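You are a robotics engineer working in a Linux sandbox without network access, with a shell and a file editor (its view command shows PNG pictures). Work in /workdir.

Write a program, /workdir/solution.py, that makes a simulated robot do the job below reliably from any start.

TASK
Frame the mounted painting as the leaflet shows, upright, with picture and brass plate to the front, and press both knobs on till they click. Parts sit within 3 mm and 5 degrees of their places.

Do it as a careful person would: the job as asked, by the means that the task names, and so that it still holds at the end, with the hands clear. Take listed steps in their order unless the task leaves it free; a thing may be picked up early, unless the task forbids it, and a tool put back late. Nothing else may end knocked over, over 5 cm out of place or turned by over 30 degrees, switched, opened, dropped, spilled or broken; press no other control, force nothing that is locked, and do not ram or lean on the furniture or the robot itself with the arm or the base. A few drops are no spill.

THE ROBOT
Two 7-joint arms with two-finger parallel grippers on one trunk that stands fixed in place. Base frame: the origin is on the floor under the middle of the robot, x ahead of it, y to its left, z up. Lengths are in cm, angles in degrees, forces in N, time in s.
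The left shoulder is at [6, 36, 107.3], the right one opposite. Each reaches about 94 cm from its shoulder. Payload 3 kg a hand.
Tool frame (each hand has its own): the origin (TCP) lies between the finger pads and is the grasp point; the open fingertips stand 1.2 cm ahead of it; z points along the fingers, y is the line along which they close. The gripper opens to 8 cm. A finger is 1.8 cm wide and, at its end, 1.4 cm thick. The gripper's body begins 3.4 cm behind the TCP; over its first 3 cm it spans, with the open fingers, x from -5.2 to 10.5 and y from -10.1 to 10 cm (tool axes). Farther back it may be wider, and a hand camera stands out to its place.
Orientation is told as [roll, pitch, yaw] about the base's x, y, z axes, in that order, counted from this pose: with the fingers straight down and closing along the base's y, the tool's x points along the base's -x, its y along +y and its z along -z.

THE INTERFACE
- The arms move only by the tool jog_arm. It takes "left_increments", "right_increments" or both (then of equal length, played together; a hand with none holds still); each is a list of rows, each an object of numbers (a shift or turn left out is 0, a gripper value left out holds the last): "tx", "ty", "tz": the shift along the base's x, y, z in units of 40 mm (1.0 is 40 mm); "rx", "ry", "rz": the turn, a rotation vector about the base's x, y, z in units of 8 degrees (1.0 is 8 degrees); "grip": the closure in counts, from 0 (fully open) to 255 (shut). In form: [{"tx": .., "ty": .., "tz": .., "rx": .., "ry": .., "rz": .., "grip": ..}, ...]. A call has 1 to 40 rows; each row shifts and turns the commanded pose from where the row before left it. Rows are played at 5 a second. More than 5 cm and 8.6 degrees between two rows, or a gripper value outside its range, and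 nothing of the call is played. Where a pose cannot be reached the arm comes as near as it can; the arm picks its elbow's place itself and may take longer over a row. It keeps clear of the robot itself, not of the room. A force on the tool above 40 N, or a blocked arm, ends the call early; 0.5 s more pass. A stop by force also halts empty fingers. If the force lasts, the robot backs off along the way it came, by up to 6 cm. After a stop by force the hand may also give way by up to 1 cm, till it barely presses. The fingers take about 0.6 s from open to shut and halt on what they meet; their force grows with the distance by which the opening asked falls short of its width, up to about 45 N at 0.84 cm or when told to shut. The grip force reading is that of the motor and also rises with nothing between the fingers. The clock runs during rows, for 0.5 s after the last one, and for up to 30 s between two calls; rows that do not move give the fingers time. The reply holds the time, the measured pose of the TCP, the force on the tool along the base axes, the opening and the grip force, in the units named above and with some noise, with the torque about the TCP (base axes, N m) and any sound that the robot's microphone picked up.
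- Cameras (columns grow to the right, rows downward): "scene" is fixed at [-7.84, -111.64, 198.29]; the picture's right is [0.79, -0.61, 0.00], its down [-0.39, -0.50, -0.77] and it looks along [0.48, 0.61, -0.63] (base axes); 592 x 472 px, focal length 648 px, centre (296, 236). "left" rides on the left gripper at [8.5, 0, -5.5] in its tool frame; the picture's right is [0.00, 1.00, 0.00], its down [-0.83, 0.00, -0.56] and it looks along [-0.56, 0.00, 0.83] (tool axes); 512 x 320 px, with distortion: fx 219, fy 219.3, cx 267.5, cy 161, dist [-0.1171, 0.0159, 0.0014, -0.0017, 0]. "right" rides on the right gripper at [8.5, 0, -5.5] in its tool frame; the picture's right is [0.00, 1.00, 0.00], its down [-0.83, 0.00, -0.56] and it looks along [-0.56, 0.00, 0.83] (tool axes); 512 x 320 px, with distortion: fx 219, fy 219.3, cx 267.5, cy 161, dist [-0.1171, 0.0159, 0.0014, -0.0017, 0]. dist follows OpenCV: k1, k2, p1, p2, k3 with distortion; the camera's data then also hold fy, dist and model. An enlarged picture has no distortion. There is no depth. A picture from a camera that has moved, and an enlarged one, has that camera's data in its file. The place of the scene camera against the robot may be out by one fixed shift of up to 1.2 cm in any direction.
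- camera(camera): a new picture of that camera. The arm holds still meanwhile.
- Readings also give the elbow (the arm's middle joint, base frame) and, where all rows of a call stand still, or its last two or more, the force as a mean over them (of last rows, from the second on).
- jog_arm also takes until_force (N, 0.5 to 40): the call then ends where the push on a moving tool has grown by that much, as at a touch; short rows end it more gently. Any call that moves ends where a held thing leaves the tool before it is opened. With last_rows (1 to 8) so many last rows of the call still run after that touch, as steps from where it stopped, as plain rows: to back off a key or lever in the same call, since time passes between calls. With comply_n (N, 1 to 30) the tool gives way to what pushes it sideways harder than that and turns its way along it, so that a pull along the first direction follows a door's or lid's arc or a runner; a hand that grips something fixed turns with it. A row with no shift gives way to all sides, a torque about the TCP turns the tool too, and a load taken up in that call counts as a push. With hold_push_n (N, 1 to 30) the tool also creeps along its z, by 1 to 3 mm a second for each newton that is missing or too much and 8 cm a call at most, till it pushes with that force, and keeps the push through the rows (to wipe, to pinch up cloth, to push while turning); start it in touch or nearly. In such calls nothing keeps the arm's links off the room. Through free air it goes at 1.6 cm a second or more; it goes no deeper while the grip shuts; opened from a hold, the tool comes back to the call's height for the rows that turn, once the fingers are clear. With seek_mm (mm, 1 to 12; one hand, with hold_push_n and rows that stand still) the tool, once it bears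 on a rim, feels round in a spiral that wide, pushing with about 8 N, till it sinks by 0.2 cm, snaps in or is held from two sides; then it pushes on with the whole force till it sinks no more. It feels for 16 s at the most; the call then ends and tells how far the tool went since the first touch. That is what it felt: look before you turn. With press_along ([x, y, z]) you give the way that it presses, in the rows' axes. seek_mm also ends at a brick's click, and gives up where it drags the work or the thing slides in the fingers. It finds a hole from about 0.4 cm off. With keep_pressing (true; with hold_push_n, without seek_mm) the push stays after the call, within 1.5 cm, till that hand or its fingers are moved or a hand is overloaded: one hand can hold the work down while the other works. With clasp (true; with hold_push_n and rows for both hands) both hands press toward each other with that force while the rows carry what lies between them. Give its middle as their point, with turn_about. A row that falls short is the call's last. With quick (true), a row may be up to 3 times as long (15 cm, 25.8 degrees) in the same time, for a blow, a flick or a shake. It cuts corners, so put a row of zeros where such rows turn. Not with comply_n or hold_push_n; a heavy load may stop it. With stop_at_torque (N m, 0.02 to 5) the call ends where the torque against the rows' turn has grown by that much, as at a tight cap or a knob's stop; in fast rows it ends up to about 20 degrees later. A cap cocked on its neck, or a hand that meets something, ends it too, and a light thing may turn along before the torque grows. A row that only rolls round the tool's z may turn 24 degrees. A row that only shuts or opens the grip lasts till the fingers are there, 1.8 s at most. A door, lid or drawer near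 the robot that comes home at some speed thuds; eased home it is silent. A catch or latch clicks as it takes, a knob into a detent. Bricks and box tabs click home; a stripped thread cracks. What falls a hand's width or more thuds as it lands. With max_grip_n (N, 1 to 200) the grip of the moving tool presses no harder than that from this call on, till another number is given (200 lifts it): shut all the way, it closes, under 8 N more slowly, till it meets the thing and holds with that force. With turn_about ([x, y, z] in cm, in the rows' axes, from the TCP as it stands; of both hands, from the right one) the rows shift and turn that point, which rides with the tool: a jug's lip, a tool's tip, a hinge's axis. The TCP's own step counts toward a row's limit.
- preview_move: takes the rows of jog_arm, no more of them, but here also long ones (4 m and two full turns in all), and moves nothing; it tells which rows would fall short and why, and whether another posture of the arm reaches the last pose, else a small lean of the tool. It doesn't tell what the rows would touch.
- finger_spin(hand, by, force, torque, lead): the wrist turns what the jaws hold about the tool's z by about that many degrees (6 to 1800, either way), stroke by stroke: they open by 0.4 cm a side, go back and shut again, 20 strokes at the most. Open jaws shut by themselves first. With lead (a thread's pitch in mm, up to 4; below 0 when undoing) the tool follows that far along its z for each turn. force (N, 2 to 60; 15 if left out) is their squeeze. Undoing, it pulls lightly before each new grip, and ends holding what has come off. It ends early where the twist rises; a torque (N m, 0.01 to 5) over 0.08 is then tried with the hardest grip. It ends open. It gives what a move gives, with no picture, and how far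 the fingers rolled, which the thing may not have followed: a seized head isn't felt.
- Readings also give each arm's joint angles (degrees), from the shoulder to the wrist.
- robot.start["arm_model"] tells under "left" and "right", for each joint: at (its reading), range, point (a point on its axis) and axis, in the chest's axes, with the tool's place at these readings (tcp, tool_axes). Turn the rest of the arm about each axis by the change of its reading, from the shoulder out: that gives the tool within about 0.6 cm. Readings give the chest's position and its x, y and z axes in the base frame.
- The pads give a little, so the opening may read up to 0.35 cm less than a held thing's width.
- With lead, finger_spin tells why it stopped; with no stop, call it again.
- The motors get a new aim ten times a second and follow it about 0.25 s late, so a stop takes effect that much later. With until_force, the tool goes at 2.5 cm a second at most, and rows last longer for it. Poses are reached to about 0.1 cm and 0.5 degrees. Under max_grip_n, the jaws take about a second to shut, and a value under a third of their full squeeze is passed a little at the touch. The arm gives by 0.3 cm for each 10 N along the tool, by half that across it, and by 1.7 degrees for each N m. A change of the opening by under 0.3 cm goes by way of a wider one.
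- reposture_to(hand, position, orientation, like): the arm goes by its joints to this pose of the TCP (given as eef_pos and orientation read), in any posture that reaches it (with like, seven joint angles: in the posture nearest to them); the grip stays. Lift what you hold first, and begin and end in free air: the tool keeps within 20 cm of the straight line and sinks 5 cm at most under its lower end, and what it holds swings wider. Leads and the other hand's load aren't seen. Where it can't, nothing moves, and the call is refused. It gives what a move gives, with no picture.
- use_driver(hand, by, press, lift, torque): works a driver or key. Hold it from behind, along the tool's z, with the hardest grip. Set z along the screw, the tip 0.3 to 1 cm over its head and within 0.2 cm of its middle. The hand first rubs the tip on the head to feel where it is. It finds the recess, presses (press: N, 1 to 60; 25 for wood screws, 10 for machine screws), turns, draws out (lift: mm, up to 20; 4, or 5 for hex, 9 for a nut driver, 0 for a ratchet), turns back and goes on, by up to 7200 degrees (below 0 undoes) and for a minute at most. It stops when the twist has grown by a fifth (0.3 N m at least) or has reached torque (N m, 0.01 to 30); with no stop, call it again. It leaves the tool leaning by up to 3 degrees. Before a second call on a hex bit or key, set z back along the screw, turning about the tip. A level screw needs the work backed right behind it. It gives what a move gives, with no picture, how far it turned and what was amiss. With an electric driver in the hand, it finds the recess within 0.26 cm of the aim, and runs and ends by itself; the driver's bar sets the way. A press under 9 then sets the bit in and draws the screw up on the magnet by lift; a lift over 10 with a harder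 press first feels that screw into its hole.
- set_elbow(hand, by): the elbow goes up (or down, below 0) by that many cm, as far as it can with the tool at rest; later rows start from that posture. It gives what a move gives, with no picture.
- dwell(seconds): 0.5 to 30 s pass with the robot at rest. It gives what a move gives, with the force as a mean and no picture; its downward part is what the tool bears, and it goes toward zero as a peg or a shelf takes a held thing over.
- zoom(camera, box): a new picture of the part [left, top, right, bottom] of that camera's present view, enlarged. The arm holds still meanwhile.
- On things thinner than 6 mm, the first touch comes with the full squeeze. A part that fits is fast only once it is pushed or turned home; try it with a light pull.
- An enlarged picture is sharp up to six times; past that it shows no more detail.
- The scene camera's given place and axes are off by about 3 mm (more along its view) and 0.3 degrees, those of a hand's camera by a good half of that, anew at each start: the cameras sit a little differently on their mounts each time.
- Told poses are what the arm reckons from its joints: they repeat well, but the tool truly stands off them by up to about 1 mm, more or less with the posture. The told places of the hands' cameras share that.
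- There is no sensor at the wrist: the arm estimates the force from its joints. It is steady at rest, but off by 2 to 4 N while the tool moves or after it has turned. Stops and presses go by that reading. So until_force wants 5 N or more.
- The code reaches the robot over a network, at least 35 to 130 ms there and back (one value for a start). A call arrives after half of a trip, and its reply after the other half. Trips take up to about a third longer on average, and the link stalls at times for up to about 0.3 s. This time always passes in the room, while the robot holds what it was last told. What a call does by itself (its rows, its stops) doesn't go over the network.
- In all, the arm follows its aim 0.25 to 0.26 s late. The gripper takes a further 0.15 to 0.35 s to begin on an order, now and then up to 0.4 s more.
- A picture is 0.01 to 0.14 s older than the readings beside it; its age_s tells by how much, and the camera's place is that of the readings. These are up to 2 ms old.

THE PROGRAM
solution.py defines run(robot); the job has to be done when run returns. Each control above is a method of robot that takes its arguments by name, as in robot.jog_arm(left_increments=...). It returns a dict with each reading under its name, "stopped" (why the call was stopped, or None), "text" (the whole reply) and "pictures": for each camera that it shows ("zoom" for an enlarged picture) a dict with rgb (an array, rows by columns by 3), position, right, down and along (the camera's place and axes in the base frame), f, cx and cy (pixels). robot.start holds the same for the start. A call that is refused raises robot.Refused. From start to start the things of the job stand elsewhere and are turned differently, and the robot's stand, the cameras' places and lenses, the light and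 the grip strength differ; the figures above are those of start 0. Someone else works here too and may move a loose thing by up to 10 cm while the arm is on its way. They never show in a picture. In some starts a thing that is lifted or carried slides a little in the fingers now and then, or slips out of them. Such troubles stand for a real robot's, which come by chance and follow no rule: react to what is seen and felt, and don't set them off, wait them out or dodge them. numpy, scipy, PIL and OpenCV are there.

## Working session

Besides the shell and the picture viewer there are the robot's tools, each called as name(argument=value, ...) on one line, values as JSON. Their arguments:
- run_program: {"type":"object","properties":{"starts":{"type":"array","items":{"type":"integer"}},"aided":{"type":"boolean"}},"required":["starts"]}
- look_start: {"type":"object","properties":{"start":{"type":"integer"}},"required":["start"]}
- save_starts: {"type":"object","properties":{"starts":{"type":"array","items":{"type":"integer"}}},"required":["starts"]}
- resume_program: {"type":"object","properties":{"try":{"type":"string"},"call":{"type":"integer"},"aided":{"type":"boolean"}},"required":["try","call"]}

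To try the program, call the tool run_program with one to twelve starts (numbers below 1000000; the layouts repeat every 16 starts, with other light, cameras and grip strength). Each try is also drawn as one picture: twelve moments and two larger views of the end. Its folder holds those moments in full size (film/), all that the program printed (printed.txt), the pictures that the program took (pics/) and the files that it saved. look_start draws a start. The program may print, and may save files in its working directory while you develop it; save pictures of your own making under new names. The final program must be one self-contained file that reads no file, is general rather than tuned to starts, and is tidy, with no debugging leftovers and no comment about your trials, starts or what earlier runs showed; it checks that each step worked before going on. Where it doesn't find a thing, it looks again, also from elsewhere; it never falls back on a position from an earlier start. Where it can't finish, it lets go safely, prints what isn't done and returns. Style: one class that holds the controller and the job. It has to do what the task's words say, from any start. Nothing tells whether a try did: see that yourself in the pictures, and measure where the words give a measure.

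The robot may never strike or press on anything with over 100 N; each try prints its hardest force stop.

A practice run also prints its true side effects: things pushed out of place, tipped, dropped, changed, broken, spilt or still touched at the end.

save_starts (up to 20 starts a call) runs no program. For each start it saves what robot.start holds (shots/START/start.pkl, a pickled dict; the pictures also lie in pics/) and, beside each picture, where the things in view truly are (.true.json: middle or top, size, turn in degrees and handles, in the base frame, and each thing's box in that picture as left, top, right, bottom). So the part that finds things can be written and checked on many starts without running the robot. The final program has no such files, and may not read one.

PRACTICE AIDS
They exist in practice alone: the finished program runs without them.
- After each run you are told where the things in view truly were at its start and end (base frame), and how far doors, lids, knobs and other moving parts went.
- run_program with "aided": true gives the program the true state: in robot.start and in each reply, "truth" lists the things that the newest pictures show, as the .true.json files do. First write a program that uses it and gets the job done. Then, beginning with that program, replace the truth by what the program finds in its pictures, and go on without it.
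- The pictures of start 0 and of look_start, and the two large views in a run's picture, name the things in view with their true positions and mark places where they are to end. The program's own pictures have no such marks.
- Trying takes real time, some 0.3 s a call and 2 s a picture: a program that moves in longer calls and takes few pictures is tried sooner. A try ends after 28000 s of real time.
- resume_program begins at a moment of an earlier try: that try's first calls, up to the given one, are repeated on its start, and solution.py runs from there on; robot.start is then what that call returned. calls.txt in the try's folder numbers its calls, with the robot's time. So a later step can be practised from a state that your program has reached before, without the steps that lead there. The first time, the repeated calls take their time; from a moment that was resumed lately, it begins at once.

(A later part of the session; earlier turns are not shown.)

```bash
cd /workdir/dev; sed -n 1,500p ctl.py
```

```text
# ---------------------------------------------------------------- grasps

def top_grasp(height, yaw, lean=0.0):
    """The tool from above in a part's axes; at yaw +-90 the fingers close along the part's x."""
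    return shift(0, 0, height) @ turn(X, lean) @ turn(Z, yaw) @ DOWN


def seating_grasps(kind):
    """Grasps with which a part can be put in its place, each with a penalty."""
    if kind == "knob":
        return [(top_grasp(1.55, yaw), 0.0) for yaw in range(0, 360, 30)]
    if kind == "rail":
        return [(top_grasp(1.5, yaw), 0.0) for yaw in (90, -90)]
    if kind == "post":
        return [(top_grasp(POST_HEIGHT - 0.8, yaw, lean), abs(lean) / 8) for yaw in (90, -90) for lean in (0, 12, -12)]
    holds = ((2.25 if kind == "mount" else 2.7, 0, 0.0), (1.9, 0, 1.5), (1.9, 12, 3.0), (1.9, -12, 3.0))
    return [(shift(0, y, 0) @ top_grasp(SHEET_HEIGHT - depth, yaw, lean), penalty + abs(y) / 4)
            for y in (0, 3, -3) for yaw in (90, -90) for depth, lean, penalty in holds]


def leaning_grasps(kind):
    """Grasps on a standing knob or a flat rail that keep the hand off what stands beside it."""
    if kind == "knob":
        return [(top_grasp(1.8, yaw) @ turn(Y, lean), 2.0) for yaw in range(0, 360, 30) for lean in (25, -25)]
    if kind == "rail":
        return [(shift(0, y, 0) @ top_grasp(1.7, yaw, lean), 1.5 + abs(y) / 4 + abs(lean) / 20)
                for y in (0, 4, -4) for yaw in (90, -90) for lean in (0, 20, -20)]
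    return []


def side_grasps(kind):
    """Grasps that leave the top of a part free for the other hand."""
    if kind == "post":
        return [(shift(0, 0, z) @ turn(Z, face) @ top_grasp(0, yaw, 90 + lean)
                 @ shift(0, 0, -abs(lean) / 75 if face % 180 else -0.45), abs(z - 8.5) / 4 + abs(lean) / 25)
                for z in (1.5, 3.5, 5.5, 7, 8.5, 10.5, 12.5) for face in (0, 90, 180, 270)
                for yaw in (90, -90) for lean in (0, 15, -15, 30, -30)]
    if kind == "rail":
        return [(shift(0, y, RAIL_HEIGHT / 2) @ turn(Y, face) @ top_grasp(0.8, yaw), 0.0)
                for y in (7.8, -7.8) for face in (90, -90) for yaw in (90, -90)]
    if kind in GROOVE_X:
        return [(shift(0, side * (SHEET_WIDTH / 2 - 1.4), 0) @ top_grasp(z, yaw, -side * lean), abs(z - 9) / 8)
                for side in (1, -1) for z in (6, 9, 12, 15) for yaw in (90, -90) for lean in (30, 45, 60, 75, 90)]
    return []


def knob_grasps(knob, yaws, ways):
    """Grasps on a knob however it rests. ways: how far off and above its middle, lean, roll and penalty."""
    return [(inverse(knob.pose) @ placed(*middle_of(knob), yaw) @ shift(off, 0, above) @ turn(Y, lean)
             @ turn(Z, roll) @ DOWN, penalty) for yaw in yaws for off, above, lean, roll, penalty in ways]


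def tumbling_grasps(knob):
    """Leaning grasps on a fallen knob, such that leaning the other way turns its head up."""
    head = knob.pose[:3, 2]
    yaws = range(0, 360, 30) if head[2] < -0.85 else [np.degrees(np.arctan2(head[1], head[0]))]
    return knob_grasps(knob, yaws, [(0.5, 0.76, 24, 180, 0), (0.55, 0.85, 48, 0, 0)])


def rescuing_grasps(knob):
    """Grasps that only serve to bring a knob from a tight place to where there is room."""
    head = knob.pose[:3, 2]
    yaws = np.degrees(np.arctan2(head[1], head[0])) + (np.arange(0, 360, 15) if abs(head[2]) > 0.85 else np.array(
        [side + off for side in range(0, 360, 90) for off in (0, 12, -12)]))
    ways = ((0, 0.5, 0, 6), (0.2, 0.7, 25, 8), (0.35, 0.7, 45, 9), (0.3, 0.6, 65, 10), (0.65, 0.65, 45, 12), (0.65, 0.6, 65, 13))
    return [(grasp, penalty + 5 * abs(grasp[2, 1])) for roll in (0, 180)
            for grasp, penalty in knob_grasps(knob, yaws, [(*way[:3], roll, way[3]) for way in ways])]


def knob_attitudes(pose, grasp):
    """Ways to tip a held knob for putting it down: best so that it stands, else so that it lies."""
    tipped = [pose @ grasp @ turn(Y, angle) @ inverse(grasp) for angle in (0, 24, -24, 48, -48, 72, -72)]
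    return sorted([pose for pose in tipped if (pose @ grasp)[2, 2] < -0.6],
                  key=lambda pose: round(-pose[2, 2] if pose[2, 2] > STANDS else abs(pose[2, 2]), 2))[:4]


def approaches(kind):
    """How the open fingers may come to a part: twist, tilt, spare opening, and the risk in that."""
    if kind in GROOVE_X:
        return [(0, tilt, 3.0 if tilt < 24 else 4.0 if tilt < 36 else 4.6, tilt / 12) for tilt in range(0, 43, 6)]
    twists, tilts = (0,) if kind == "knob" else (0, 12, -12), (0,) if kind == "rail" else (0, 10, -10)
    return [(twist, tilt, spare, abs(twist) / 8 + abs(tilt) / 4 + 0.8 * (spare < 2))
            for twist in twists for tilt in tilts for spare in (1.0, 2.0)]


def sliding_way(start, end, lag=1.0):
    """Poses that take a sheet with its block across the table: it turns, slides face first and turns again.

    Raised a little in its slot, the sheet doesn't rock the block. As the block lags, it goes too far and back.
    """
    step, spin = difference(start, end)
    swing, far = 0.0, step
    if np.linalg.norm(step) > 0.8:
        swing = (np.degrees(np.arctan2(step[1], step[0])) - yaw_of(start) - spin[2] / 2 + 90) % 180 - 90 + spin[2] / 2
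        far = step + lag * unit(step)
    way = [start @ turn(Z, share * swing) for share in (0, 0.5, 1)]
    way += [shift(offset) @ way[-1] for offset in (step / 2, far, step)] + [end]
    return [shift(0, 0, 0.6) @ pose for pose in way] + [end]


def grasp_width(kind, grasp):
    return 2.2 if kind == "knob" else 2 * float(np.abs(grasp[:3, 1]) @ SHAPES[kind].boxes[0][1])


def pinched(kind, grasp):
    """The grasp after the flat pads have squared and centred the part."""
    axis = unit(grasp[:3, 1] * [1, 1, 0]) if kind == "knob" and abs(grasp[2, 1]) < 0.9 else np.round(grasp[:3, 1])
    exact = shift(grasp[:3, 3] - axis * (axis @ (grasp[:3, 3] - SHAPES[kind].boxes[0][0][:3, 3])))
    exact[:3, :3] = Rotation.align_vectors([axis], [grasp[:3, 1]])[0].as_matrix() @ grasp[:3, :3]
    return squared(exact)


def leaving_room(kind, grasps, others):
    """Those of the grasps beside which a second hand can take the part with one of the others."""
    def hand(grasp):
        return moved(grasp, PALM + finger_boxes(grasp_width(kind, grasp) + 2.5))

    if not others:
        return []
    second = np.array([stacked(hand(other))[0] for other, _ in others])
    halves = stacked(hand(others[0][0]))[1]
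    return [(grasp, penalty) for grasp, penalty in grasps if clearance(second, halves, hand(grasp)).max() > 2.0]


def joint_line(a, b, spacing=2.5):
    """Postures on the straight line from a to b, between which no point of the arm moves more than the spacing."""
    return np.linspace(a, b, int(np.abs(b - a) @ JOINT_LEVER / spacing) + 2)


REST = {hand: placed(46, 40 * SIDE[hand], 120) @ DOWN for hand in HANDS}
JOINT_LEVER = np.radians([75, 75, 45, 55, 25, 35, 15])
ON_TABLE = np.array([0.5, 0.5, 0, 0, 0, 4])
FALLEN = np.array([0.5, 0.5, 0.05, 5, 5, 15])
PROPPED = np.array([0.5, 0.5, 0.5, 5, 5, 4])
IN_SLOT = np.array([0.5, 0.5, 0, 0, 1, 4])
BETWEEN_PADS = np.array([0.5, 0.01, 0.5, 0.03, 4, 0.03])
IN_SOCKET = np.array([0.03, 0.03, 0, 2, 0.2, 1.5])
MOVABLE = ("post", "rail", "knob", *GROOVE_X)
STANDING = np.array([0.2, 0.2, 0.05, 0.1, 0.1, 1])
SEATED = np.array([0.03, 0.03, 0.5, 0.1, 0.1, 0.1])
PUSH = {"post": 22, "rail": 14, "knob": 32}
STANDS = 0.88
ARM_SLACK = 0.12
SAG = 2.5  # room left under a carried sheet, which may slide in the fingers


class Framer:
    """Controls the robot and does the job. A step that goes wrong raises RuntimeError."""

    def __init__(self, robot):
        self.robot, self.reading = robot, robot.start
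        self.chain = {hand: arm_chain(robot.start, hand) for hand in HANDS}
        self.lens = {hand: robot.start["pictures"][hand] for hand in HANDS}
        self.mount = {hand: camera_mount(robot.start, hand) for hand in HANDS}
        self.table_low, self.table_high = np.array([54.0, -95, 70]), np.array([125.0, 43, 75])
        self.table_tint = {}
        self.parts, self.unknown, self.site = [], [], None
        self.bound, self.facing = {}, {}
        self.random = np.random.default_rng(0)
        self.clicked, self.variety, self.trouble, self.faults = False, 0.0, None, []

    # ------------------------------------------------------------ state

    def send(self, control, **arguments):
        reply = getattr(self.robot, control)(**arguments)
        if "left_eef_pos" in reply:
            self.reading = reply
            self.clicked |= bool(re.search("heard:.*(snap|click)", reply["text"]))
            for part in self.parts:
                if part.holder:
                    part.pose = self.tool(part.holder) @ part.in_hand
        return reply

    def tool(self, hand):
        return tool_pose(self.reading[f"{hand}_eef_pos"], self.reading[f"{hand}_orientation"])

    def angles(self, hand):
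        return np.array(self.reading[f"{hand}_joint angles"])

    def opening(self, hand):
        return self.reading[f"{hand}_grip_width"]

    def load(self, hand):
        return next((part for part in self.parts if part.holder == hand), None)

    def held(self):
        return [part for part in self.parts if part.holder]

    def all_of(self, *kinds):
        return [part for part in self.parts if part.kind in kinds]

    def but(self, group):
        return [part for part in self.parts if not any(part is member for member in group)]

    @property
    def plinth(self):
        return self.all_of("plinth")[0]

    @property
    def frame(self):
        return [self.plinth] + [part for part in self.parts if part.seat is not None]

    def hand_boxes(self, hand, opening=None, loaded=True):
        """The boxes of a hand, and of what it holds, in the tool's axes."""
        boxes = PALM + finger_boxes(self.opening(hand) if opening is None else opening)
        part = self.load(hand)
        return boxes + moved(part.in_hand, SHAPES[part.kind].boxes) if part and loaded else boxes

    def whole_arm(self, hand, angles=None, opening=None):
        angles = self.angles(hand) if angles is None else angles
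        poses, halves = arm_boxes(self.chain[hand], angles, self.hand_boxes(hand, opening, loaded=False))
        return list(zip(poses[0], halves))

    def obstacles(self, hand, ignore=(), other_arm=True):
        parts = [part for part in self.but(ignore) if part.holder != hand]
        fixed = [box(self.table_low, self.table_high), SHOULDER[OTHER[hand]]] + TRUNK + self.unknown
        return fixed + boxes_of(parts) + (self.whole_arm(OTHER[hand]) if other_arm else [])

    def check_loads(self):
        for hand in HANDS:
            part = self.load(hand)
            if part and self.opening(hand) < 0.2 * part.width:
                part.holder, self.parts = None, self.but([part])
                self.set_opening(hand, 2)
                raise RuntimeError(f"the {part.kind} slipped out of the {hand} hand")

    # ------------------------------------------------------------ planning

    def plans(self, hand, routes, carried, obstacles, penalty=0.0, margin=0.15, most=120):
        """Some of the routes (lists of tool poses) that the arm can follow freely, the cheapest first."""
        routes = np.array(routes)
        if not len(routes):
            return []
        penalty = self.random.uniform(0, self.variety, len(routes)) + penalty
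        flange = routes[:, :, :3, 3] - FLANGE * routes[:, :, :3, 2] - self.chain[hand].points[0]
        along = (flange * routes[:, :, :3, 2]).sum(-1)
        across = np.sqrt(np.maximum((flange ** 2).sum(-1) - along ** 2, 0))
        index = np.nonzero(np.hypot(along, across - WRIST_OFFSET).max(1) < ARM_LENGTH)[0]
        index = index[np.argsort(penalty[index], kind="stable")]
        free = []
        for first in range(0, len(index), most):
            batch = index[first:first + most]
            room = box_clearance(routes[batch].reshape(-1, 4, 4), carried, obstacles)
            free += list(batch[room.reshape(len(batch), -1).min(1) > margin])
            if len(free) >= most or free and first + most >= len(index):
                found, free = self.follow(hand, routes, free, carried, obstacles, penalty, margin), []
                if found:
                    return found
        return []

    def follow(self, hand, routes, index, carried, obstacles, penalty, margin):
        """Works out the arm's postures along the chosen routes, and keeps those in which it is free."""
        chain = self.chain[hand]
        seeds = [self.angles(hand)] + [np.r_[EASY_POSTURE[:6], roll] for roll in (-140, -45, 50)]
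        angles, index, steps = np.tile(seeds, (len(index), 1)), np.repeat(index, len(seeds)), []
        for k in range(routes.shape[1]):
            angles, reached = solve_postures(chain, routes[index, k], angles, *((12, 0.0) if k else ()))
            index, angles, steps = index[reached], angles[reached], [s[reached] for s in steps + [angles]]
            if not len(index):
                return []
        steps = np.stack(steps, 1)
        poses, halves = arm_boxes(chain, steps.reshape(-1, 7), carried)
        links = len(chain.links)
        room = np.minimum(clearance(poses[:, :links], halves[:links], obstacles) - 0.5,
                          clearance(poses[:, links:links + len(PALM)], halves[links:links + len(PALM)], obstacles))
        room = room.reshape(len(index), -1).min(1)
        travel = np.abs(steps[:, -1] - self.angles(hand)).max(1) / 300
        cost = penalty[index] + posture_cost(chain, steps).max(1) + 1.2 * np.maximum(1.5 - room, 0) + travel
        found = {}
        for i in np.argsort(cost):
            if room[i] > margin:
                found.setdefault(index[i], SimpleNamespace(hand=hand, index=index[i], route=routes[index[i]],
                                                           angles=steps[i], cost=cost[i]))
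        return list(found.values())

    def joint_path(self, hand, goal, berth):
        """Postures up to the goal, joined by free straight lines that keep a berth from the other arm; or None."""
        chain, start = self.chain[hand], self.angles(hand)
        carried, obstacles, part = self.hand_boxes(hand), self.obstacles(hand, other_arm=False), self.load(hand)
        other_arm, wanted = self.whole_arm(OTHER[hand]), np.array([1.8, berth])
        if part and part.kind in GROOVE_X:
            carried += moved(shift(0, 0, SAG) @ part.in_hand, SHAPES[part.kind].boxes)

        def room(postures):
            poses, halves = arm_boxes(chain, postures, carried)
            least = clearance(poses, halves, obstacles, 3.0)
            if part:
                least = np.minimum(least, self.brink(self.load_middles(hand, postures)))
            return np.c_[least, clearance(poses, halves, other_arm, berth + 1)]

        def free(postures):
            need = np.minimum(*(least + np.outer(np.abs(postures - end) @ JOINT_LEVER, (0.04, 0.012 * berth))
                                for least, end in zip(ends, (start, goal))))
            return (room(postures) >= np.minimum(need, wanted)).all(1)

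        ends = np.minimum(room(np.array([start, goal])), wanted + 0.2) - 0.15
        path = self.any_path(hand, start, goal, free)
        return self.low_path(hand, [start] + path, free) or path if part and path else path

    def brink(self, points):
        """How far the points lie inside the table's edges."""
        return np.minimum(points[..., :2] - self.table_low[:2], self.table_high[:2] - points[..., :2]).min(-1)

    def load_middles(self, hand, postures):
        chain, part = self.chain[hand], self.load(hand)
        return (forward(chain, postures)[:, 6] @ chain.tool @ part.in_hand @ SHAPES[part.kind].boxes[0][0])[:, :3, 3]

    def low_path(self, hand, corners, free):
        """Reroutes a path over a grid so that the load stays low and off the table's edges; None if that fails."""
        def risk(postures):
            middles = self.load_middles(hand, postures)
            height = middles[:, 2] - self.table_high[2]
            return 0.2 + height / 20 + ((2 + 0.4 * height) / np.maximum(self.brink(middles), 1)) ** 2

        def cheapest(nodes, reach):
            lengths, risks = np.abs(nodes[:, None] - nodes) @ JOINT_LEVER, risk(nodes)
            costs, checked = np.where(lengths < reach, 4 + lengths * (risks[:, None] + risks) / 2, 0), set()
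            for _ in range(300):
                onward, way = dijkstra(csr_array(costs), indices=len(nodes) - 1, return_predecessors=True)[1], [0]
                while onward[way[-1]] >= 0:
                    way.append(onward[way[-1]])
                fresh = set(zip(way[1:], way)) - checked
                if not fresh:
                    return list(nodes[way]) if len(way) > 1 else None
                for a, b in fresh:
                    line = joint_line(nodes[a], nodes[b])
                    costs[a, b] = costs[b, a] = free(line).all() * (4 + lengths[a, b] * risk(line).mean())
                checked |= fresh
            return None

        chain, seeds = self.chain[hand], joint_line(corners[0], corners[-1], 14)
        tools = forward(chain, seeds)[:, 6] @ chain.tool
        tools[:, :3, 3] = np.linspace(tools[0, :3, 3], tools[-1, :3, 3], len(seeds))
        offsets = np.array([shift(x, 0, z) for x in (-8, -4, 0, 4, 8, 13) for z in (-10, -5, 0, 3, 7, 11, 16, 21)])
        grid = solve_postures(chain, (offsets @ tools[:, None]).reshape(-1, 4, 4), np.repeat(seeds, len(offsets), 0), 10, 0.0)[0]
        known = np.concatenate([joint_line(a, b, 10)[1:] for a, b in zip(corners, corners[1:])])
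        way = cheapest(np.r_[corners[:1], grid[free(grid)], known], 42)
        return way and (cheapest(np.array(way), np.inf) or way)[1:]

    def any_path(self, hand, start, goal, free):
        """A free path, found by growing trees of postures from both ends; or None."""
        def advance(a, b):
            """How far the arm gets on the straight line from posture a to b, and whether it arrives."""
            line = joint_line(a, b)
            blocked = np.nonzero(~free(line))[0]
            return (line[max(blocked[0] - 2, 0)], False) if len(blocked) else (b, True)

        def grow(tree, target):
            branch = min(tree, key=lambda branch: np.linalg.norm((branch[-1] - target) * JOINT_LEVER))
            reached, arrived = advance(branch[-1], target)
            tree.append(branch + [reached])
            return arrived

        if advance(start, goal)[1]:
            return [goal]
        chain = self.chain[hand]
        tools = forward(chain, [start, goal])[:, 6] @ chain.tool
        lifts = np.array([shift(x, y * SIDE[hand], z) for x, y in ((0, 0), (-6, 0), (0, 15)) for z in (8, 16, 24, 0)])
        raised = solve_postures(chain, (lifts @ tools[:, None]).reshape(-1, 4, 4),
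                                np.repeat([start, goal], len(lifts), 0), 15, 0.0)[0].reshape(2, -1, 7)
        trees = [[start]], [[goal]]
        for k in range(500):
            this, pick = k % 2, k // 2
            if pick < len(lifts):
                target = raised[this, pick]
            else:
                share, (a, b) = self.random.uniform(), self.random.integers(len(lifts), size=2)
                target = raised[0, a] * share + raised[1, b] * (1 - share)
                target += self.random.normal(0, [7, 7, 7, 7, 14, 14, 20]) * (1 + k / 150)
            grow(trees[this], np.clip(target, chain.limits[:, 0] + 9, chain.limits[:, 1] - 9))
            if grow(trees[1 - this], trees[this][-1][-1]):
                corners, path = trees[0][-1] + trees[1][-1][-2::-1], [start]
                while len(corners) > 1:
                    corners = corners[next((i for i in range(len(corners) - 1, 1, -1) if advance(corners[0], corners[i])[1]), 1):]
                    path.append(corners[0])
                return path[1:]
        return None

    # ------------------------------------------------------------ moving

    def travel(self, hand, goal):
        """Brings an arm through free air into a posture, by another way if the robot halts it on the first."""
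        for berth in (6, 10, 2):
            path = self.joint_path(hand, goal, berth) if np.abs(goal - self.angles(hand)).max() > 1 else []
            if path is not None and all(self.swing(hand, a, b) for a, b in zip([self.angles(hand)] + path, path)):
                return
        raise RuntimeError(f"the {hand} arm finds no free way")

    def swing(self, hand, start, end):
        """Moves an arm along a straight line of postures, and tells whether it got to the end."""
        chain = self.chain[hand]
        pieces = int((np.abs(end - start) / [40, 30, 40, 40, 60, 50, 90]).max()) + 1
        for angles in np.linspace(start, end, pieces + 1)[1:]:
            way = forward(chain, np.linspace(self.angles(hand), angles, 5)[1:])[:, 6] @ chain.tool
            turns = Rotation.from_matrix((way[-1] @ inverse(DOWN))[:3, :3]).as_euler("xyz", degrees=True)
            try:
                reply = self.send("reposture_to", hand=hand, position=way[-1][:3, 3].tolist(),
                                  orientation=turns.tolist(), like=angles.tolist())
            except self.robot.Refused:
                reply = self.glide(hand, *way)
            self.check_loads()
            if reply["stopped"]:
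                raise RuntimeError(f"the {hand} arm was stopped on its way")
            if distance(self.tool(hand), way[-1])[0] > 1.0:
                return False
        return True

    def glide(self, hand, *poses, step=2.0, hold=0, **options):
        """Moves the tool along straight lines through the poses."""
        rows, here = [], self.tool(hand)
        for pose in poses:
            offset, spin = difference(here, pose)
            count = int(max(np.linalg.norm(offset) / step, np.linalg.norm(spin) / min(3 * step, 7))) + 1
            values = np.r_[offset / 4, spin / 8] / count
            rows += [dict(zip(("tx", "ty", "tz", "rx", "ry", "rz"), values.tolist()))] * count
            here = pose
        rows += [{"tx": 0.0}] * hold
        for first in range(0, len(rows), 40):
            reply = self.send("jog_arm", **{f"{hand}_increments": rows[first:first + 40]}, **options)
            if reply["stopped"]:
                break
        self.check_loads()
        return reply

    def nudge(self, hand, offset, **options):
        return self.glide(hand, shift(np.array(offset, float)) @ self.tool(hand), **options)

    def set_opening(self, hand, width):
        if width == 0 or abs(width - self.opening(hand)) > 0.3:
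            self.send("jog_arm", **{f"{hand}_increments": [{"grip": int(round(255 * (1 - min(width, 8) / 8)))}]})

    def settle(self, hand, goal, tip, tolerance=0.03):
        """Moves the tool to the goal and, sinking a little, works off the joints' play at a point in its axes."""
        self.glide(hand, goal, step=1.0, hold=1)
        if distance(self.tool(hand), goal)[1] > 0.45:
            self.glide(hand, goal, hold=1)
        for k in range(7):
            miss = (apply(goal, tip) - apply(self.tool(hand), tip)) * [1, 1, 0]
            if k and np.abs(miss).max() < tolerance:
                break
            self.nudge(hand, 0.7 * miss - (0.04 if k else 0.15) * Z, hold=1)

    def rest(self, hand):
        if self.load(hand) is None and distance(self.tool(hand), REST[hand])[0] > 2:
            self.travel(hand, solve_postures(self.chain[hand], REST[hand][None], [np.r_[EASY_POSTURE[:6], 0]])[0][0])

    # ------------------------------------------------------------ looking

    def look_at(self, hand, points, toward, reach, spread=20.0, subject=(), extra=()):
        """Brings a hand's camera where it sees the points from about the given direction."""
        centre, toward = points.mean(0), unit(np.array(toward, float))
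        across = unit(np.cross(toward, X if abs(toward[0]) < 0.7 else Z))
        blocking = boxes_of([p for p in self.but(subject) if p.kind != "pane"]) + self.whole_arm(OTHER[hand])
        poses, penalty = [], []
        for off, around in [(0, 0)] + list(itertools.product((spread / 2, spread), range(0, 360, 60))):
            way = apply(turn(toward, around) @ turn(across, off), toward)
            for scale in (1.0, 1.25):
                eye = shift(centre + way * reach * scale)
                sideways = unit(np.cross(way, np.cross(across, way)))
                eye[:3, :3] = np.c_[sideways, np.cross(-way, sideways), -way]
                unseen = hidden(eye[:3, 3], points, blocking).mean()
                for roll in range(0, 360, 30):
                    camera = eye @ turn(Z, roll) @ turn(X, -11)
                    local = apply(inverse(camera), points)
                    spot = local[:, :2] / np.maximum(local[:, 2:], 0.1)
                    outside = ((np.abs(spot[:, 0]) > 1.1) | (spot[:, 1] < -0.72) | (spot[:, 1] > 0.25)).mean()
                    poses.append(camera @ inverse(self.mount[hand]))
                    penalty.append(off / spread + 3 * (scale - 1) + 6 * unseen + 4 * outside + self.random.uniform(0, 0.3))
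        found = self.plans(hand, np.array(poses)[:, None], self.hand_boxes(hand, 8), self.obstacles(hand) + list(extra),
                           penalty, margin=2.0, most=150)
        if not found:
            if spread > 50:
                raise RuntimeError(f"the {hand} camera finds no place to look from")
            return self.look_at(hand, points, toward, 1.1 * reach, spread + 16, subject, extra)
        postures = [plan.angles[0] for plan in found]
        gap = clearance(*arm_boxes(self.chain[hand], postures, self.hand_boxes(hand)), self.whole_arm(OTHER[hand]), 10.0)
        self.travel(hand, postures[np.argmin([plan.cost for plan in found] - 0.35 * gap)])
        self.set_opening(hand, 8)

    def photo(self, hand, points=None, border=1.0):
        """An enlarged picture of the points, or of all that the hand's camera sees."""
        lens = self.lens[hand]
        size = np.array(lens["rgb"].shape[1::-1], float)
        low, high = np.zeros(2), size
        if points is not None:
            local = apply(inverse(self.tool(hand) @ self.mount[hand]), points)
            local[:, 2] = np.maximum(local[:, 2], 0.6 * np.linalg.norm(local[:, :2], axis=1))
            matrix = np.array([[lens["f"], 0, lens["cx"]], [0, lens["f"], lens["cy"]], [0, 0, 1]])
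            pixels = cv2.projectPoints(local, np.zeros(3), np.zeros(3), matrix, np.array(lens["dist"], float))[0][:, 0]
            pad = border * lens["f"] / local[:, 2:]
            low, high = np.clip((pixels - pad).min(0), 0, size), np.clip((pixels + pad).max(0), 0, size)
            half = np.maximum((high - low) / 2, size / 12)
            middle = np.clip((low + high) / 2, half, size - half)
            low, high = middle - half, middle + half
        reply = self.send("zoom", camera=hand, box=np.r_[low, high].round().astype(int).tolist())
        robot = moved(self.tool(hand), finger_boxes(self.opening(hand)) + PALM[:2]) + self.whole_arm(OTHER[hand])
        return make_view(hand, reply["pictures"]["zoom"], self.tool(hand) @ self.mount[hand], robot)
```

```bash
cd /workdir/dev; sed -n 500,1145p ctl.py | head -c 29500
```

```text
    def measure(self, views, bodies, view_slack=0.0, **options):
        return fit(views, bodies, self.but([part for body in bodies for part in body[0]]), view_slack, **options)

    def group_of(self, part):
        """The parts that stand or lie together with this one."""
        if part.kind == "plinth":
            return [part] + [other for other in self.parts if other.seat is not None]
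        return [part] + ([part.block] if part.block else [])

    def body(self, part):
        """A part on the table as a body for fitting."""
        if part.block:
            return self.group_of(part), part.pose, IN_SLOT
        fallen = part.kind == "knob" and part.pose[2, 2] < 0.9
        return self.group_of(part), shift(middle_of(part)), FALLEN if fallen else PROPPED if is_propped(part) else ON_TABLE

    def misfit(self, group, views):
        """The area by which the outline of a group on the table differs from what the pictures show."""
        middle, half = boxes_of([group[0].block or group[0]])[0]
        reach = np.linalg.norm(half) + 2
        spots = lattice(shift(*middle[:2, 3], self.table_high[2]), (reach, reach, 0), 0.4).reshape(-1, 3)
        outside = (np.abs(apply(inverse(middle), spots + 0.6 * Z)) - half).max(1)
        inner, around = spots[outside < -0.35] + 0.6 * Z, spots[(outside < 1.6) & (self.brink(spots) > 2.2)]
        if not len(inner) or not len(around):
            return 0.0
        wrong = []
        for view in views:
            bare = self.mask(view)
            missing, inside = look_up(view, bare, inner)
            if inside.mean() > 0.3:
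                inside &= ~hidden(view.pose[:3, 3], inner, boxes_of(self.all_of(*GROOVE_X)), 0.15)
                clear, shown = look_up(view, bare, around)
                shown &= ~hidden(view.pose[:3, 3], around, boxes_of(self.but(group) + group) + view.robot, 0.45)
                wrong.append(0.16 * (missing[inside].sum() + (1 - clear[shown]).sum()))
        return float(np.median(wrong)) if wrong else 99.0

    def match(self, part, views, reach=1.5, swing=9):
        """Fits a part on the table to the pictures; returns how well it fits, from 0 to 1."""
        group, spot = self.group_of(part), shift(middle_of(part))
        motions = plane_motions(spot, reach, 0.25, swing, 1.5)
        move_group(group, likely_motions(views, group, self.but(group), motions, 0.15)[0])
        share, count = self.measure([copy.copy(view) for view in views], [self.body(part)], ARM_SLACK * (len(views) > 1))[0]
        return share * min(1, count / 20) / (1 + (self.misfit(group, views) / 1.5) ** 2)

    def match_propped(self, bar, views):
        """Like match, for a post or the rail that may lie with one end, or both, on something else."""
        flat, along, trials = bar.pose, unit(length_of(bar) * [1, 1, 0]), []
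        foot = np.r_[middle_of(bar)[:2], self.table_high[2]]
        lifts = [about(foot - 9 * end * along, turn(np.cross(end * along, Z), pitch))
                 for end in (1, -1) for pitch in (5, 11, 18, 26)]
        for lift in lifts + [shift(0, 0, PLINTH_HEIGHT)]:
            bar.pose = lift @ flat
            trials.append((self.match(bar, views, 2.0, 6), bar.pose))
        bar.pose = max(trials, key=lambda trial: trial[0])[1]
        return self.match(bar, views, 0.5, 1.5)

    def ground(self, points):
        """The points moved up or down onto the table, or onto the flat part that lies there."""
        points = np.array(points)
        points[..., 2] = self.table_high[2]
        for part in self.all_of("plinth", "block", "rail"):
            if part.holder is None and not is_propped(part):
                middle, half = boxes_of([part])[0]
                over = (np.abs(apply(inverse(middle), points * [1, 1, 0] + middle[2, 3] * Z)) < half).all(-1)
                points[..., 2] = np.maximum(points[..., 2], over * (middle[2, 3] + np.abs(middle[2, :3]) @ half))
        return points

    def match_knob(self, knob, views, reach):
        """Like match, for a knob that may stand, lie on its side or rest on its head."""
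        spot, trials = shift(self.ground(middle_of(knob))), []
        for (rest, _), step in zip(resting_poses("knob"), (360, 30, 40, 90)):
            for yaw in range(0, 360, step):
                knob.pose = spot @ turn(Z, yaw) @ rest
                move_group([knob], likely_motions(views, [knob], self.but([knob]), plane_motions(spot, reach, 0.2, 0, 1), 0.15)[0])
                share, count = self.measure(views, [self.body(knob)])[0]
                quality = share * min(1, count / 15) / (1 + self.misfit([knob], views) ** 2)
                quality *= min(1, 2 * self.colour_share(views, "brass", lattice(shift(middle_of(knob)), [0.4] * 3, 0.2)))
                trials.append((quality * (1.07 if rest[2, 2] > 0.5 else 1), knob.pose))
                if quality > 0.9 and rest[2, 2] > 0.5:
                    return quality
        quality, knob.pose = max(trials, key=lambda trial: trial[0])
        return quality

    def refind(self, part, views, reach=1.5):
        """Updates where a part on the table is; raises if the pictures don't show it near there."""
        before = part.pose
        if (self.match_knob if part.kind == "knob" else self.match)(part, views, reach) < 0.4:
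            move_group(self.group_of(part), before @ inverse(part.pose))
            part.examined = False
            raise RuntimeError(f"the {part.kind} is not where it was")

    def examine(self, part):
        """Looks closely from two sides at a newly found part, to tell on which of its sides it rests."""
        hand, points = "left" if middle_of(part)[1] > -6 else "right", corners_of(boxes_of([part]))
        self.rest(OTHER[hand])
        views = []
        for side in (1, -1):
            self.look_at(hand, points, (-0.4, 0.6 * side, 1), 19 if part.kind == "knob" else 26, 16, [part])
            views.append(self.photo(hand, points, 3.0))
        if part.kind in BARS:
            self.match_sides(part, views)
        self.refind(part, views)
        part.examined = True

    def match_sides(self, bar, views):
        """Tries a post or the rail on each of its sides and either way round, and keeps what fits best."""
        along, trials = length_of(bar), [(self.match(bar, views) - 0.1, bar.pose)]
        heading = np.degrees(np.arctan2(along[1], along[0])) + 90 * (bar.kind == "rail")
        spot = placed(*middle_of(bar)[:2], self.table_high[2], heading)
        for match in (self.match, self.match_propped):
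            for rest, _ in resting_poses(bar.kind):
                bar.pose = spot @ rest
                trials.append((match(bar, views) - 0.1 * is_propped(bar), bar.pose))
            quality, bar.pose = max(trials, key=lambda trial: trial[0])
            if quality > 0.8:
                break

    def still_there(self, part, hand):
        """Whether a hand's camera, from where it is, shows a part's edges where they should be."""
        group, before = self.group_of(part), part.pose
        share, count = self.measure([self.photo(hand, corners_of(boxes_of(group)), 1.5)], [self.body(part)])[0]
        move_group(group, before @ inverse(part.pose))
        return share > 0.45 or count < 15

    def calibrate(self, hand):
        """Finds how a hand's camera really sits, from where it shows the open fingers' pads."""
        self.set_opening(hand, 8)
        for _ in range(2):
            tool = self.tool(hand)
            pads = new_part("open pads", tool)
            view = self.photo(hand, apply(tool, SHAPES[pads.kind].edges[:, :3]), 1.4)
            view.robot = []
            shifts = np.array([shift(*step) for step in itertools.product(np.arange(-0.7, 0.75, 0.1), repeat=3)])
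            move_group([pads], likely_motions([view], [pads], [], shifts, 0.08)[0])
            if self.measure([view], [([pads], view.pose, np.array([0.3, 0.3, 0.3, 0, 0, 0.1]))])[0][0] > 0.75:
                self.mount[hand] = inverse(pads.pose) @ view.pose
                return
            self.nudge(hand, 8 * Z + 8 * SIDE[hand] * Y)

    def best_fit(self, part, views, motions, frame, slack, count=8):
        """Fits a part from where it is and from the likeliest of the motions, and keeps the best fit."""
        start, trials = part.pose, []
        for motion in [np.eye(4)] + likely_motions(views, [part], self.but([part]), motions, 0.15, count):
            part.pose = motion @ start
            share, points = self.measure(views, [([part], frame, slack)])[0]
            trials.append((share * min(1, points / 15) + (0 if trials else 0.08), part.pose))
        quality, part.pose = max(trials, key=lambda trial: trial[0])
        return quality

    def inspect_load(self, part, views, reach=2.7):
        """Measures how a held part sits between the fingers; a post is also tried end for end."""
        tool = self.tool(part.holder)
        part.pose = tool @ inverse(pinched(part.kind, inverse(part.in_hand)))
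        motions = plane_motions(tool @ turn(X, 90), min(reach, 0.9) if part.kind == "knob" else reach, 0.3, 24, 1.0)
        reversed_pose = about(middle_of(part), turn(tool[:3, 1], 180)) @ part.pose
        quality = self.best_fit(part, views, motions, tool, BETWEEN_PADS)
        if part.kind == "post" and abs(part.pose[:3, 2] @ tool[:3, 2]) < 0.9:
            fitted, part.pose = part.pose, reversed_pose
            other = self.best_fit(part, views, motions, tool, BETWEEN_PADS)
            quality, part.pose = (other, part.pose) if other > max(quality + 0.1, 0.75) else (quality, fitted)
        if quality > 0.45:
            part.in_hand = squared(inverse(tool) @ part.pose)
        part.pose = tool @ part.in_hand
        return quality > 0.45

    def ribbing(self, post, hand):
        """How strongly the side of a post that faces a hand's camera is striped like its grooves."""
        side = np.sign(apply(inverse(post.pose), (self.tool(hand) @ self.mount[hand])[:3, 3])[1])
        face = apply(post.pose, GROOVED_FACE * [1, side, 1])
        view = self.photo(hand, face.reshape(-1, 3))
        pixels = project(view, face)
        covered = hidden(view.pose[:3, 3], face.reshape(-1, 3), view.robot, 0.3).reshape(face.shape[:2])
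        shown = (in_picture(view, pixels) & ~covered).all(0)
        if shown.sum() < 5:
            raise RuntimeError("the post's side can't be seen")
        across = GROOVED_FACE[:, 0, 0]
        profile = np.log(sample(view.rgb.sum(-1).astype(np.float32) + 20, pixels)[:, shown]).mean(1)
        profile = (profile - np.polyval(np.polyfit(across, profile, 2), across)) * np.hanning(len(across))
        return side, 4 * abs((profile * np.exp(2j * np.pi * across / 0.66)).mean())

    def find_grooves(self, post, hand):
        side, strength = self.ribbing(post, hand)
        if (strength > 0.08) != (side > 0):
            post.pose, post.in_hand = post.pose @ turn(Z, 180), post.in_hand @ turn(Z, 180)

    # ------------------------------------------------------------ taking and giving

    def close_on(self, hand, part, grasp):
        """Shuts the fingers on a part and tells whether they hold something of its width."""
        self.set_opening(hand, 0)
        width = grasp_width(part.kind, grasp)
        return max(0.3 * width, width - 0.45) < self.opening(hand) < width + 0.25

    def take_hold(self, hand, part):
        part.holder, part.width = hand, self.opening(hand)
        part.in_hand = inverse(pinched(part.kind, inverse(part.pose) @ self.tool(hand)))
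        part.pose = self.tool(hand) @ part.in_hand

    def pick_route(self, hand, part, grasp, twist, tilt):
        """The tool's poses up to where the fingers shut, and those that follow.

        Fingers that come twisted or tilted against a part square it as they shut. A sheet beyond
        the reach of an upright hand is hooked by its top edge and leaned over, block and all.
        """
        square = part.pose @ grasp
        if not part.block:
            spin = turn(Z, twist) @ turn(np.cross(square[:3, 1], Z), tilt)
            tool = shift(0, 0, 0.02 * abs(tilt)) @ about(square[:3, 3], spin) @ square
            return [tool @ shift(0, 0, -6.5), tool @ shift(0, 0, -3.2), tool], [shift(0, 0, 5) @ tool]
        near = np.sign(part.pose[:3, 0] @ (self.chain[hand].points[0] - part.pose[:3, 3]))
        coming = []
        for share in (0, 0.5, 1):
            pose = part.pose @ about((3 * near, 0, -SLOT_FLOOR), turn(Y, near * share * 0.55 * tilt))
            skew = (1 - share) * tilt
            centring = np.tan(np.radians(near * skew)) * (SHEET_HEIGHT + 1.2 - grasp[2, 3]) / 2
            coming.append(pose @ about(SHEET_HEIGHT * Z, turn(Y, near * skew)) @ shift(centring) @ grasp)
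        way = sliding_way(pose, self.bound[part.kind]) if part.kind in self.bound else [pose]
        going = [pose @ grasp for pose in way + [way[-1] @ shift(0, 0, 4.5)]]
        return [coming[0] @ shift(0, 0, -back) for back in (6.4, 3.2)] + coming, going

    def pick_plan(self, part, choices, extra=(), ignore=()):
        """The best way to take a part, or None. choices: for each hand, its grasps with their penalties."""
        found = []
        for hand, grasps in choices.items():
            obstacles = self.obstacles(hand, list(ignore) + ([part] if part.block else []), other_arm=False) + list(extra)
            alike = {}
            for grasp, penalty in grasps:
                if abs((part.pose @ grasp)[2, 1]) < 0.2 and (part.pose @ grasp)[2, 2] < 0.05:
                    for twist, tilt, spare, risk in approaches(part.kind)[:1 if part.kind in self.bound else None]:
                        opening = round(grasp_width(part.kind, grasp), 1) + spare
                        alike.setdefault(opening, []).append(((grasp, twist, tilt), penalty + risk))
            for opening, options in alike.items():
                routes = [sum(self.pick_route(hand, part, *option[0]), [])[::-1] for option in options]
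                for plan in self.plans(hand, routes, self.hand_boxes(hand, opening), obstacles,
                                       [option[1] for option in options])[:1]:
                    plan.approach, plan.opening = options[plan.index][0], opening
                    found.append(plan)
        return min(found, key=lambda plan: plan.cost, default=None)

    def make_way(self, part, choices, waiting=()):
        """A plan for taking a part; what would be in the arm's way is first moved aside."""
        plan = self.pick_plan(part, choices)
        movable = [other for other in self.loose() if other.kind in MOVABLE and not any(other is p for p in (part, *waiting))]
        free = self.pick_plan(part, choices, ignore=[member for other in movable for member in self.group_of(other)])
        if free and (plan is None or plan.cost > free.cost + (8 if part.kind == "knob" else 2.5)):
            swept = [b for angles in free.angles for b in self.whole_arm(free.hand, angles, free.opening)]
            for other in movable:
                if box_clearance([np.eye(4)], boxes_of(self.group_of(other)), swept)[0] < 1.0:
                    if other.block:
                        self.slide_aside(other, swept + self.frame_room())
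                    else:
                        self.park(other, swept, (part, *waiting))
            plan = self.pick_plan(part, choices)
        return plan

    def grip(self, part, plan):
        """Shuts the fingers on a part on the table or in its block; returns the pose that lifts it."""
        if plan is None:
            raise RuntimeError(f"no hand can get at the {part.kind}")
        hand, grasp, block = plan.hand, plan.approach[0], part.block
        self.rest(OTHER[hand])
        self.set_opening(hand, plan.opening)
        self.travel(hand, plan.angles[-1])
        expected = part.pose
        self.refind(part, [self.photo(hand, corners_of(boxes_of(self.group_of(part))), 2.5)])
        if part.kind == "knob":
            head, before = part.pose[:3, 2], expected[:3, 2]
            swing = np.degrees(np.arctan2(np.cross(before, head)[2], before[:2] @ head[:2])) * (abs(before[2]) < 0.85)
            if head @ before > 0.85:
                part.pose = placed(*middle_of(part), swing) @ shift(-apply(expected, KNOB_HEIGHT / 2 * Z)) @ expected
        if distance(part.pose, expected)[1] > 31:
            part.examined = False
            raise RuntimeError(f"the {part.kind} doesn't lie as it seemed to")
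        coming, going = self.pick_route(hand, part, *plan.approach)
        self.glide(hand, coming[0])
        blocked = self.glide(hand, *coming[1:3], step=0.5, until_force=9)["stopped"] or not self.still_there(part, hand)
        if not blocked and plan.approach[2] and block:
            blocked = self.glide(hand, *coming[3:], step=0.5, until_force=9)["stopped"]
        if blocked or not self.close_on(hand, part, grasp):
            self.set_opening(hand, plan.opening)
            self.glide(hand, *[pose for pose in coming[2::-1] if pose[2, 3] > self.tool(hand)[2, 3] - 1], step=0.8)
            part.examined = False
            raise RuntimeError(f"the fingers missed the {part.kind}")
        before, part.pose = part.pose, coming[-1] @ inverse(grasp)
        self.take_hold(hand, part)
        part.origin = part.pose
        if part.kind in self.bound:
            self.glide(hand, *going[:-1], step=0.8)
            block.pose = self.bound.pop(part.kind) @ inverse(before) @ block.pose
        return going[-1]

    def pick(self, part, plan):
        lifted = self.grip(part, plan)
        part.block = None
        self.glide(plan.hand, lifted, step=0.6)

    def let_go(self, hand, spare=1.6, back=5.0):
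        part = self.load(hand)
        if part:
            part.holder = None
        self.set_opening(hand, self.opening(hand) + spare)
        self.glide(hand, self.tool(hand) @ shift(0, 0, -back))

    def hand_over(self, part, grasps):
        """Passes a held part to the other hand, which takes it with one of the grasps."""
        giver, taker = part.holder, OTHER[part.holder]
        is_post = part.kind == "post"
        for _ in range(3):
            self.meet(part, grasps)
            facing = self.tool(giver)[:3, 1]
            facing = facing * np.sign(facing @ (self.chain[taker].points[0] - middle_of(part)))
            if is_post and abs(part.in_hand[1, 1]) < 0.7:
                facing = self.tool(giver)[:3, 2]
            points = corners_of(boxes_of([part]))
            self.look_at(taker, points, facing + 0.6 * Z + 0.3 * SIDE[taker] * Y, 28, 35, [part])
            if self.inspect_load(part, [self.photo(taker, points, 3.0)]):
                break
        else:
            raise RuntimeError(f"the {part.kind} can't be made out in the {giver} hand")
        if is_post:
            self.find_grooves(part, taker)
        opening = grasp_width(part.kind, grasps[0][0]) + 2.5
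        found = self.taking_plans(part, [part.pose], grasps, opening, self.whole_arm(giver))
        if not found:
            self.rest(taker)
            self.meet(part, grasps)
            found = self.taking_plans(part, [part.pose], grasps, opening, self.whole_arm(giver))
        if not found:
            raise RuntimeError(f"the {taker} hand can't get at the {part.kind}")
        grasp = grasps[found[0].index][0]
        self.set_opening(taker, opening)
        self.travel(taker, found[0].angles[-1])
        self.inspect_load(part, [self.photo(taker, corners_of(boxes_of([part])), 2.0)])
        goal = part.pose @ grasp
        self.glide(taker, goal @ shift(0, 0, -3.0))
        blocked = self.glide(taker, goal, step=0.5, until_force=9)["stopped"]
        if blocked or not self.close_on(taker, part, grasp):
            self.set_opening(taker, opening)
            self.glide(taker, goal @ shift(0, 0, -6))
            raise RuntimeError(f"the {taker} hand missed the {part.kind}")
        self.take_hold(taker, part)
        self.let_go(giver, 2.5)

    def taking_plans(self, part, poses, grasps, opening, extra=(), penalty=0.0):
        taker = OTHER[part.holder]
        routes = [[pose @ grasp @ shift(0, 0, -back) for back in (0, 3, 6.5)] for pose in poses for grasp, _ in grasps]
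        penalty = (np.reshape(penalty, (-1, 1)) + [grasp[1] for grasp in grasps]).ravel()
        obstacles = self.obstacles(taker, [part], other_arm=False) + list(extra)
        return self.plans(taker, routes, self.hand_boxes(taker, opening), obstacles, penalty, most=200)

    def meet(self, part, grasps):
        """Holds a part out over the table so that the other hand can take it."""
        giver, taker = part.holder, OTHER[part.holder]
        opening = grasp_width(part.kind, grasps[0][0]) + 2.5
        for count in (400, 1200):
            poses, penalty = [], []
            for _ in range(count):
                x, y, z = self.random.uniform((62, -16, 88), (76, 16, 114))
                lean, pitch, yaw = self.random.uniform((-10, -25, -40), (85, 25, 40))
                poses.append(placed(x, y, z, yaw) @ turn(X, -lean * SIDE[taker]) @ turn(Y, pitch)
                             @ turn(Z, 90 * self.random.integers(4)) @ inverse(SHAPES[part.kind].boxes[0][0]))
                penalty.append((z - 88) / 30 + max(0, 68 - x) / 8)
            tools = np.array(poses) @ inverse(part.in_hand)
            obstacles = self.obstacles(giver, other_arm=False)
            giving = self.plans(giver, np.stack([tools @ shift(0, 0, -5), tools], 1), self.hand_boxes(giver),
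                                obstacles, penalty, margin=2.0, most=count // 2)[:60]
            taking = self.taking_plans(part, [poses[plan.index] for plan in giving], grasps, opening,
                                       penalty=[plan.cost for plan in giving]) if giving else []
            for take in taking:
                give = giving[take.index // len(grasps)]
                arms = self.whole_arm(giver, give.angles[0], 5) + self.whole_arm(giver, give.angles[1])
                if clearance(*arm_boxes(self.chain[taker], take.angles, self.hand_boxes(taker, opening)), arms).min() > 1.2:
                    self.rest(taker)
                    self.travel(giver, give.angles[-1])
                    return
        raise RuntimeError(f"the hands find no way to pass the {part.kind}")

    # ------------------------------------------------------------ making room

    def free_grasps(self, part):
        """For each hand, the grasps with which a part can be moved about the table."""
        if part.pose[2, 2] > 0.7:
            grasps = seating_grasps(part.kind) + leaning_grasps(part.kind)
        else:
            grasps = tumbling_grasps(part) if part.kind == "knob" else side_grasps(part.kind)
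        return dict.fromkeys(HANDS, grasps + (rescuing_grasps(part) if part.kind == "knob" else []))

    def frame_room(self):
        """The space that the finished frame takes, with room for the hands that work on it."""
        return moved(self.plinth.pose if self.plinth.home else self.site, [box((-5, -11, -2), (5, 11, 23))])

    def slide_aside(self, sheet, keep_clear):
        """Slides a sheet with its block out of the given boxes if there is room; it is slid back when it is taken."""
        home, group = self.bound.get(sheet.kind, sheet.pose), self.group_of(sheet)
        boxes, others = moved(inverse(sheet.pose), boxes_of(group)), boxes_of(self.but(group)) + self.unknown
        moves = sorted(itertools.product(range(-90, 91, 10), range(-24, 25, 2)), key=lambda m: abs(m[0]) / 6 + abs(m[1]))
        for swing, length in moves:
            end = sheet.pose @ turn(Z, swing) @ shift(length)
            if self.brink(corners_of(moved(end, boxes[1:]))).min() > 1 and box_clearance([end], boxes, keep_clear)[0] > 2.0 \
                    and box_clearance(sliding_way(sheet.pose, end, 0.3), boxes, others).min() > 0.8:
                self.bound[sheet.kind] = end
                try:
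                    plan = self.pick_plan(sheet, self.free_grasps(sheet))
                    if plan:
                        self.grip(sheet, plan)
                        self.let_go(plan.hand, 2.5, 6.5)
                        self.match(sheet, [self.photo(plan.hand, corners_of(boxes_of(group)), 2.5)])
                        if not self.still_there(sheet, plan.hand):
                            raise RuntimeError(f"the {sheet.kind} didn't stay where it was slid to")
                        return
                finally:
                    self.bound[sheet.kind] = home

    def free_places(self, part, attitude, keep_clear):
        """Poses outside the given boxes at which a part can be left, and a penalty for each."""
        if part.kind in GROOVE_X:
            slots = [block.pose @ placed(0, 0, SLOT_FLOOR, yaw) for block in self.loose() if block.kind == "block"
                     for yaw in (0, 180)]
            return np.reshape(slots, (-1, 4, 4)), np.zeros(len(slots))
        boxes = SHAPES[part.kind].boxes
        centre = (attitude @ boxes[0][0])[:3, 3]
        lying = shift(-centre[0], -centre[1], self.table_high[2] - corners_of(moved(attitude, boxes))[:, 2].min()) @ attitude
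        spots = np.array(list(itertools.product(range(58, 86, 2), range(-72, 40, 2), (0, 20, -20, 45, -45, 90, -90))))
        poses = np.array([placed(x, y, 0, yaw) for x, y, yaw in spots]) @ lying
        corners = corners_of(boxes) @ poses[:, :3, :3].transpose(0, 2, 1) + poses[:, None, :3, 3]
        brink = self.brink(corners).min(1)
        room = box_clearance(poses, boxes, boxes_of(self.but([part])) + self.unknown + self.frame_room() + keep_clear)
        penalty = np.linalg.norm(spots[:, :2] - centre[:2], axis=1) / 25 + np.abs(spots[:, 2]) / 120
        penalty += np.maximum(4 - room, 0) / 2 + np.maximum((9 if part.kind == "knob" else 4) - brink, 0) / 2
        good = (brink > 2) & (room > 1)
        return poses[good], penalty[good]

    def parking_plan(self, part, hand, grasp, keep_clear):
        """How a hand that holds a part with the grasp can put it down, or None. A fallen knob is turned up."""
        found = part.origin if part.holder else part.pose
        carried = self.hand_boxes(hand, grasp_width(part.kind, grasp) + 1.6, loaded=False)
        obstacles = self.obstacles(hand, [part], other_arm=False)
        for attitude in knob_attitudes(found, grasp) if part.kind == "knob" else [levelled(found)]:
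            poses, penalty = self.free_places(part, attitude, keep_clear)
            if part.kind == "knob" and attitude[2, 2] < STANDS:
                tumbles = [plan for tumble, _ in tumbling_grasps(new_part("knob", attitude))[:2] for plan in self.plans(
                    hand, (poses @ tumble)[:, None], carried, obstacles + self.frame_room(), penalty)]
                penalty = penalty + 8
                for plan in tumbles:
                    penalty[plan.index] = min(penalty[plan.index], plan.cost)
            tools = poses @ grasp
            routes = np.stack([tools, tools @ shift(0, 0, -6.5), shift(0, 0, 5) @ tools], 1)
            passing, barred = routes[:, -1].copy(), False
            for share in (0.25, 0.45, 0.65, 0.85):
                passing[:, :2, 3] = (1 - share) * (found @ grasp)[:2, 3] + share * tools[:, :2, 3]
                barred |= box_clearance(passing, carried, obstacles) < 1
            penalty = penalty + 2 * barred
            plans = (self.plans(hand, routes, carried, obstacles + self.frame_room(), penalty)
                     or self.plans(hand, routes, carried, obstacles, penalty + 5))
            if plans:
                return plans[0]
        return None

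    def carrying_plans(self, part, keep_clear):
        """The plans for taking a part after which it can be put down outside the given boxes, the best first."""
        options = []
        for hand, grasps in self.free_grasps(part).items():
            plan = self.pick_plan(part, {hand: grasps})
            parking = plan and self.parking_plan(part, hand, plan.approach[0], keep_clear)
            if parking:
                options.append((plan.cost + parking.cost, hand, plan))
        return [option[2] for option in sorted(options)]

    def park(self, part, keep_clear=(), waiting=()):
        """Moves a part to a free patch of the table outside the given boxes."""
        keep_clear, known = list(keep_clear), len(self.unknown)
        if part.holder is None:
            found = self.carrying_plans(part, keep_clear)
            if not found:
                self.make_way(part, self.free_grasps(part), waiting)
                found = self.carrying_plans(part, keep_clear) or self.carrying_plans(part, boxes_of([part]))
            if not found and self.work_free(part):
                raise RuntimeError(f"the {part.kind} lay in a tight place")
            self.pick(part, found[0] if found else None)
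        hand, grasp = part.holder, inverse(part.in_hand)
        self.rest(OTHER[hand])
        for leeway in (1.1, 1.1, 1.8, 2.5, 3.5):
            plan = self.parking_plan(part, hand, grasp, keep_clear) or self.parking_plan(part, hand, grasp, [])
            if plan and self.set_down(part, plan, 1.1 if part.kind in GROOVE_X else leeway):
                break
        else:
            raise RuntimeError(f"there is no room for the {part.kind}")
        self.let_go(hand, back=6.5)
        part.pose = plan.route[0] @ inverse(grasp)
        if part.kind in GROOVE_X:
            part.block = min(self.all_of("block"), key=lambda block: distance(block.pose, part.pose)[0])
        self.refind(part, [self.photo(hand, corners_of(boxes_of([part])), 3.5)], 2.5)
        if len(
```

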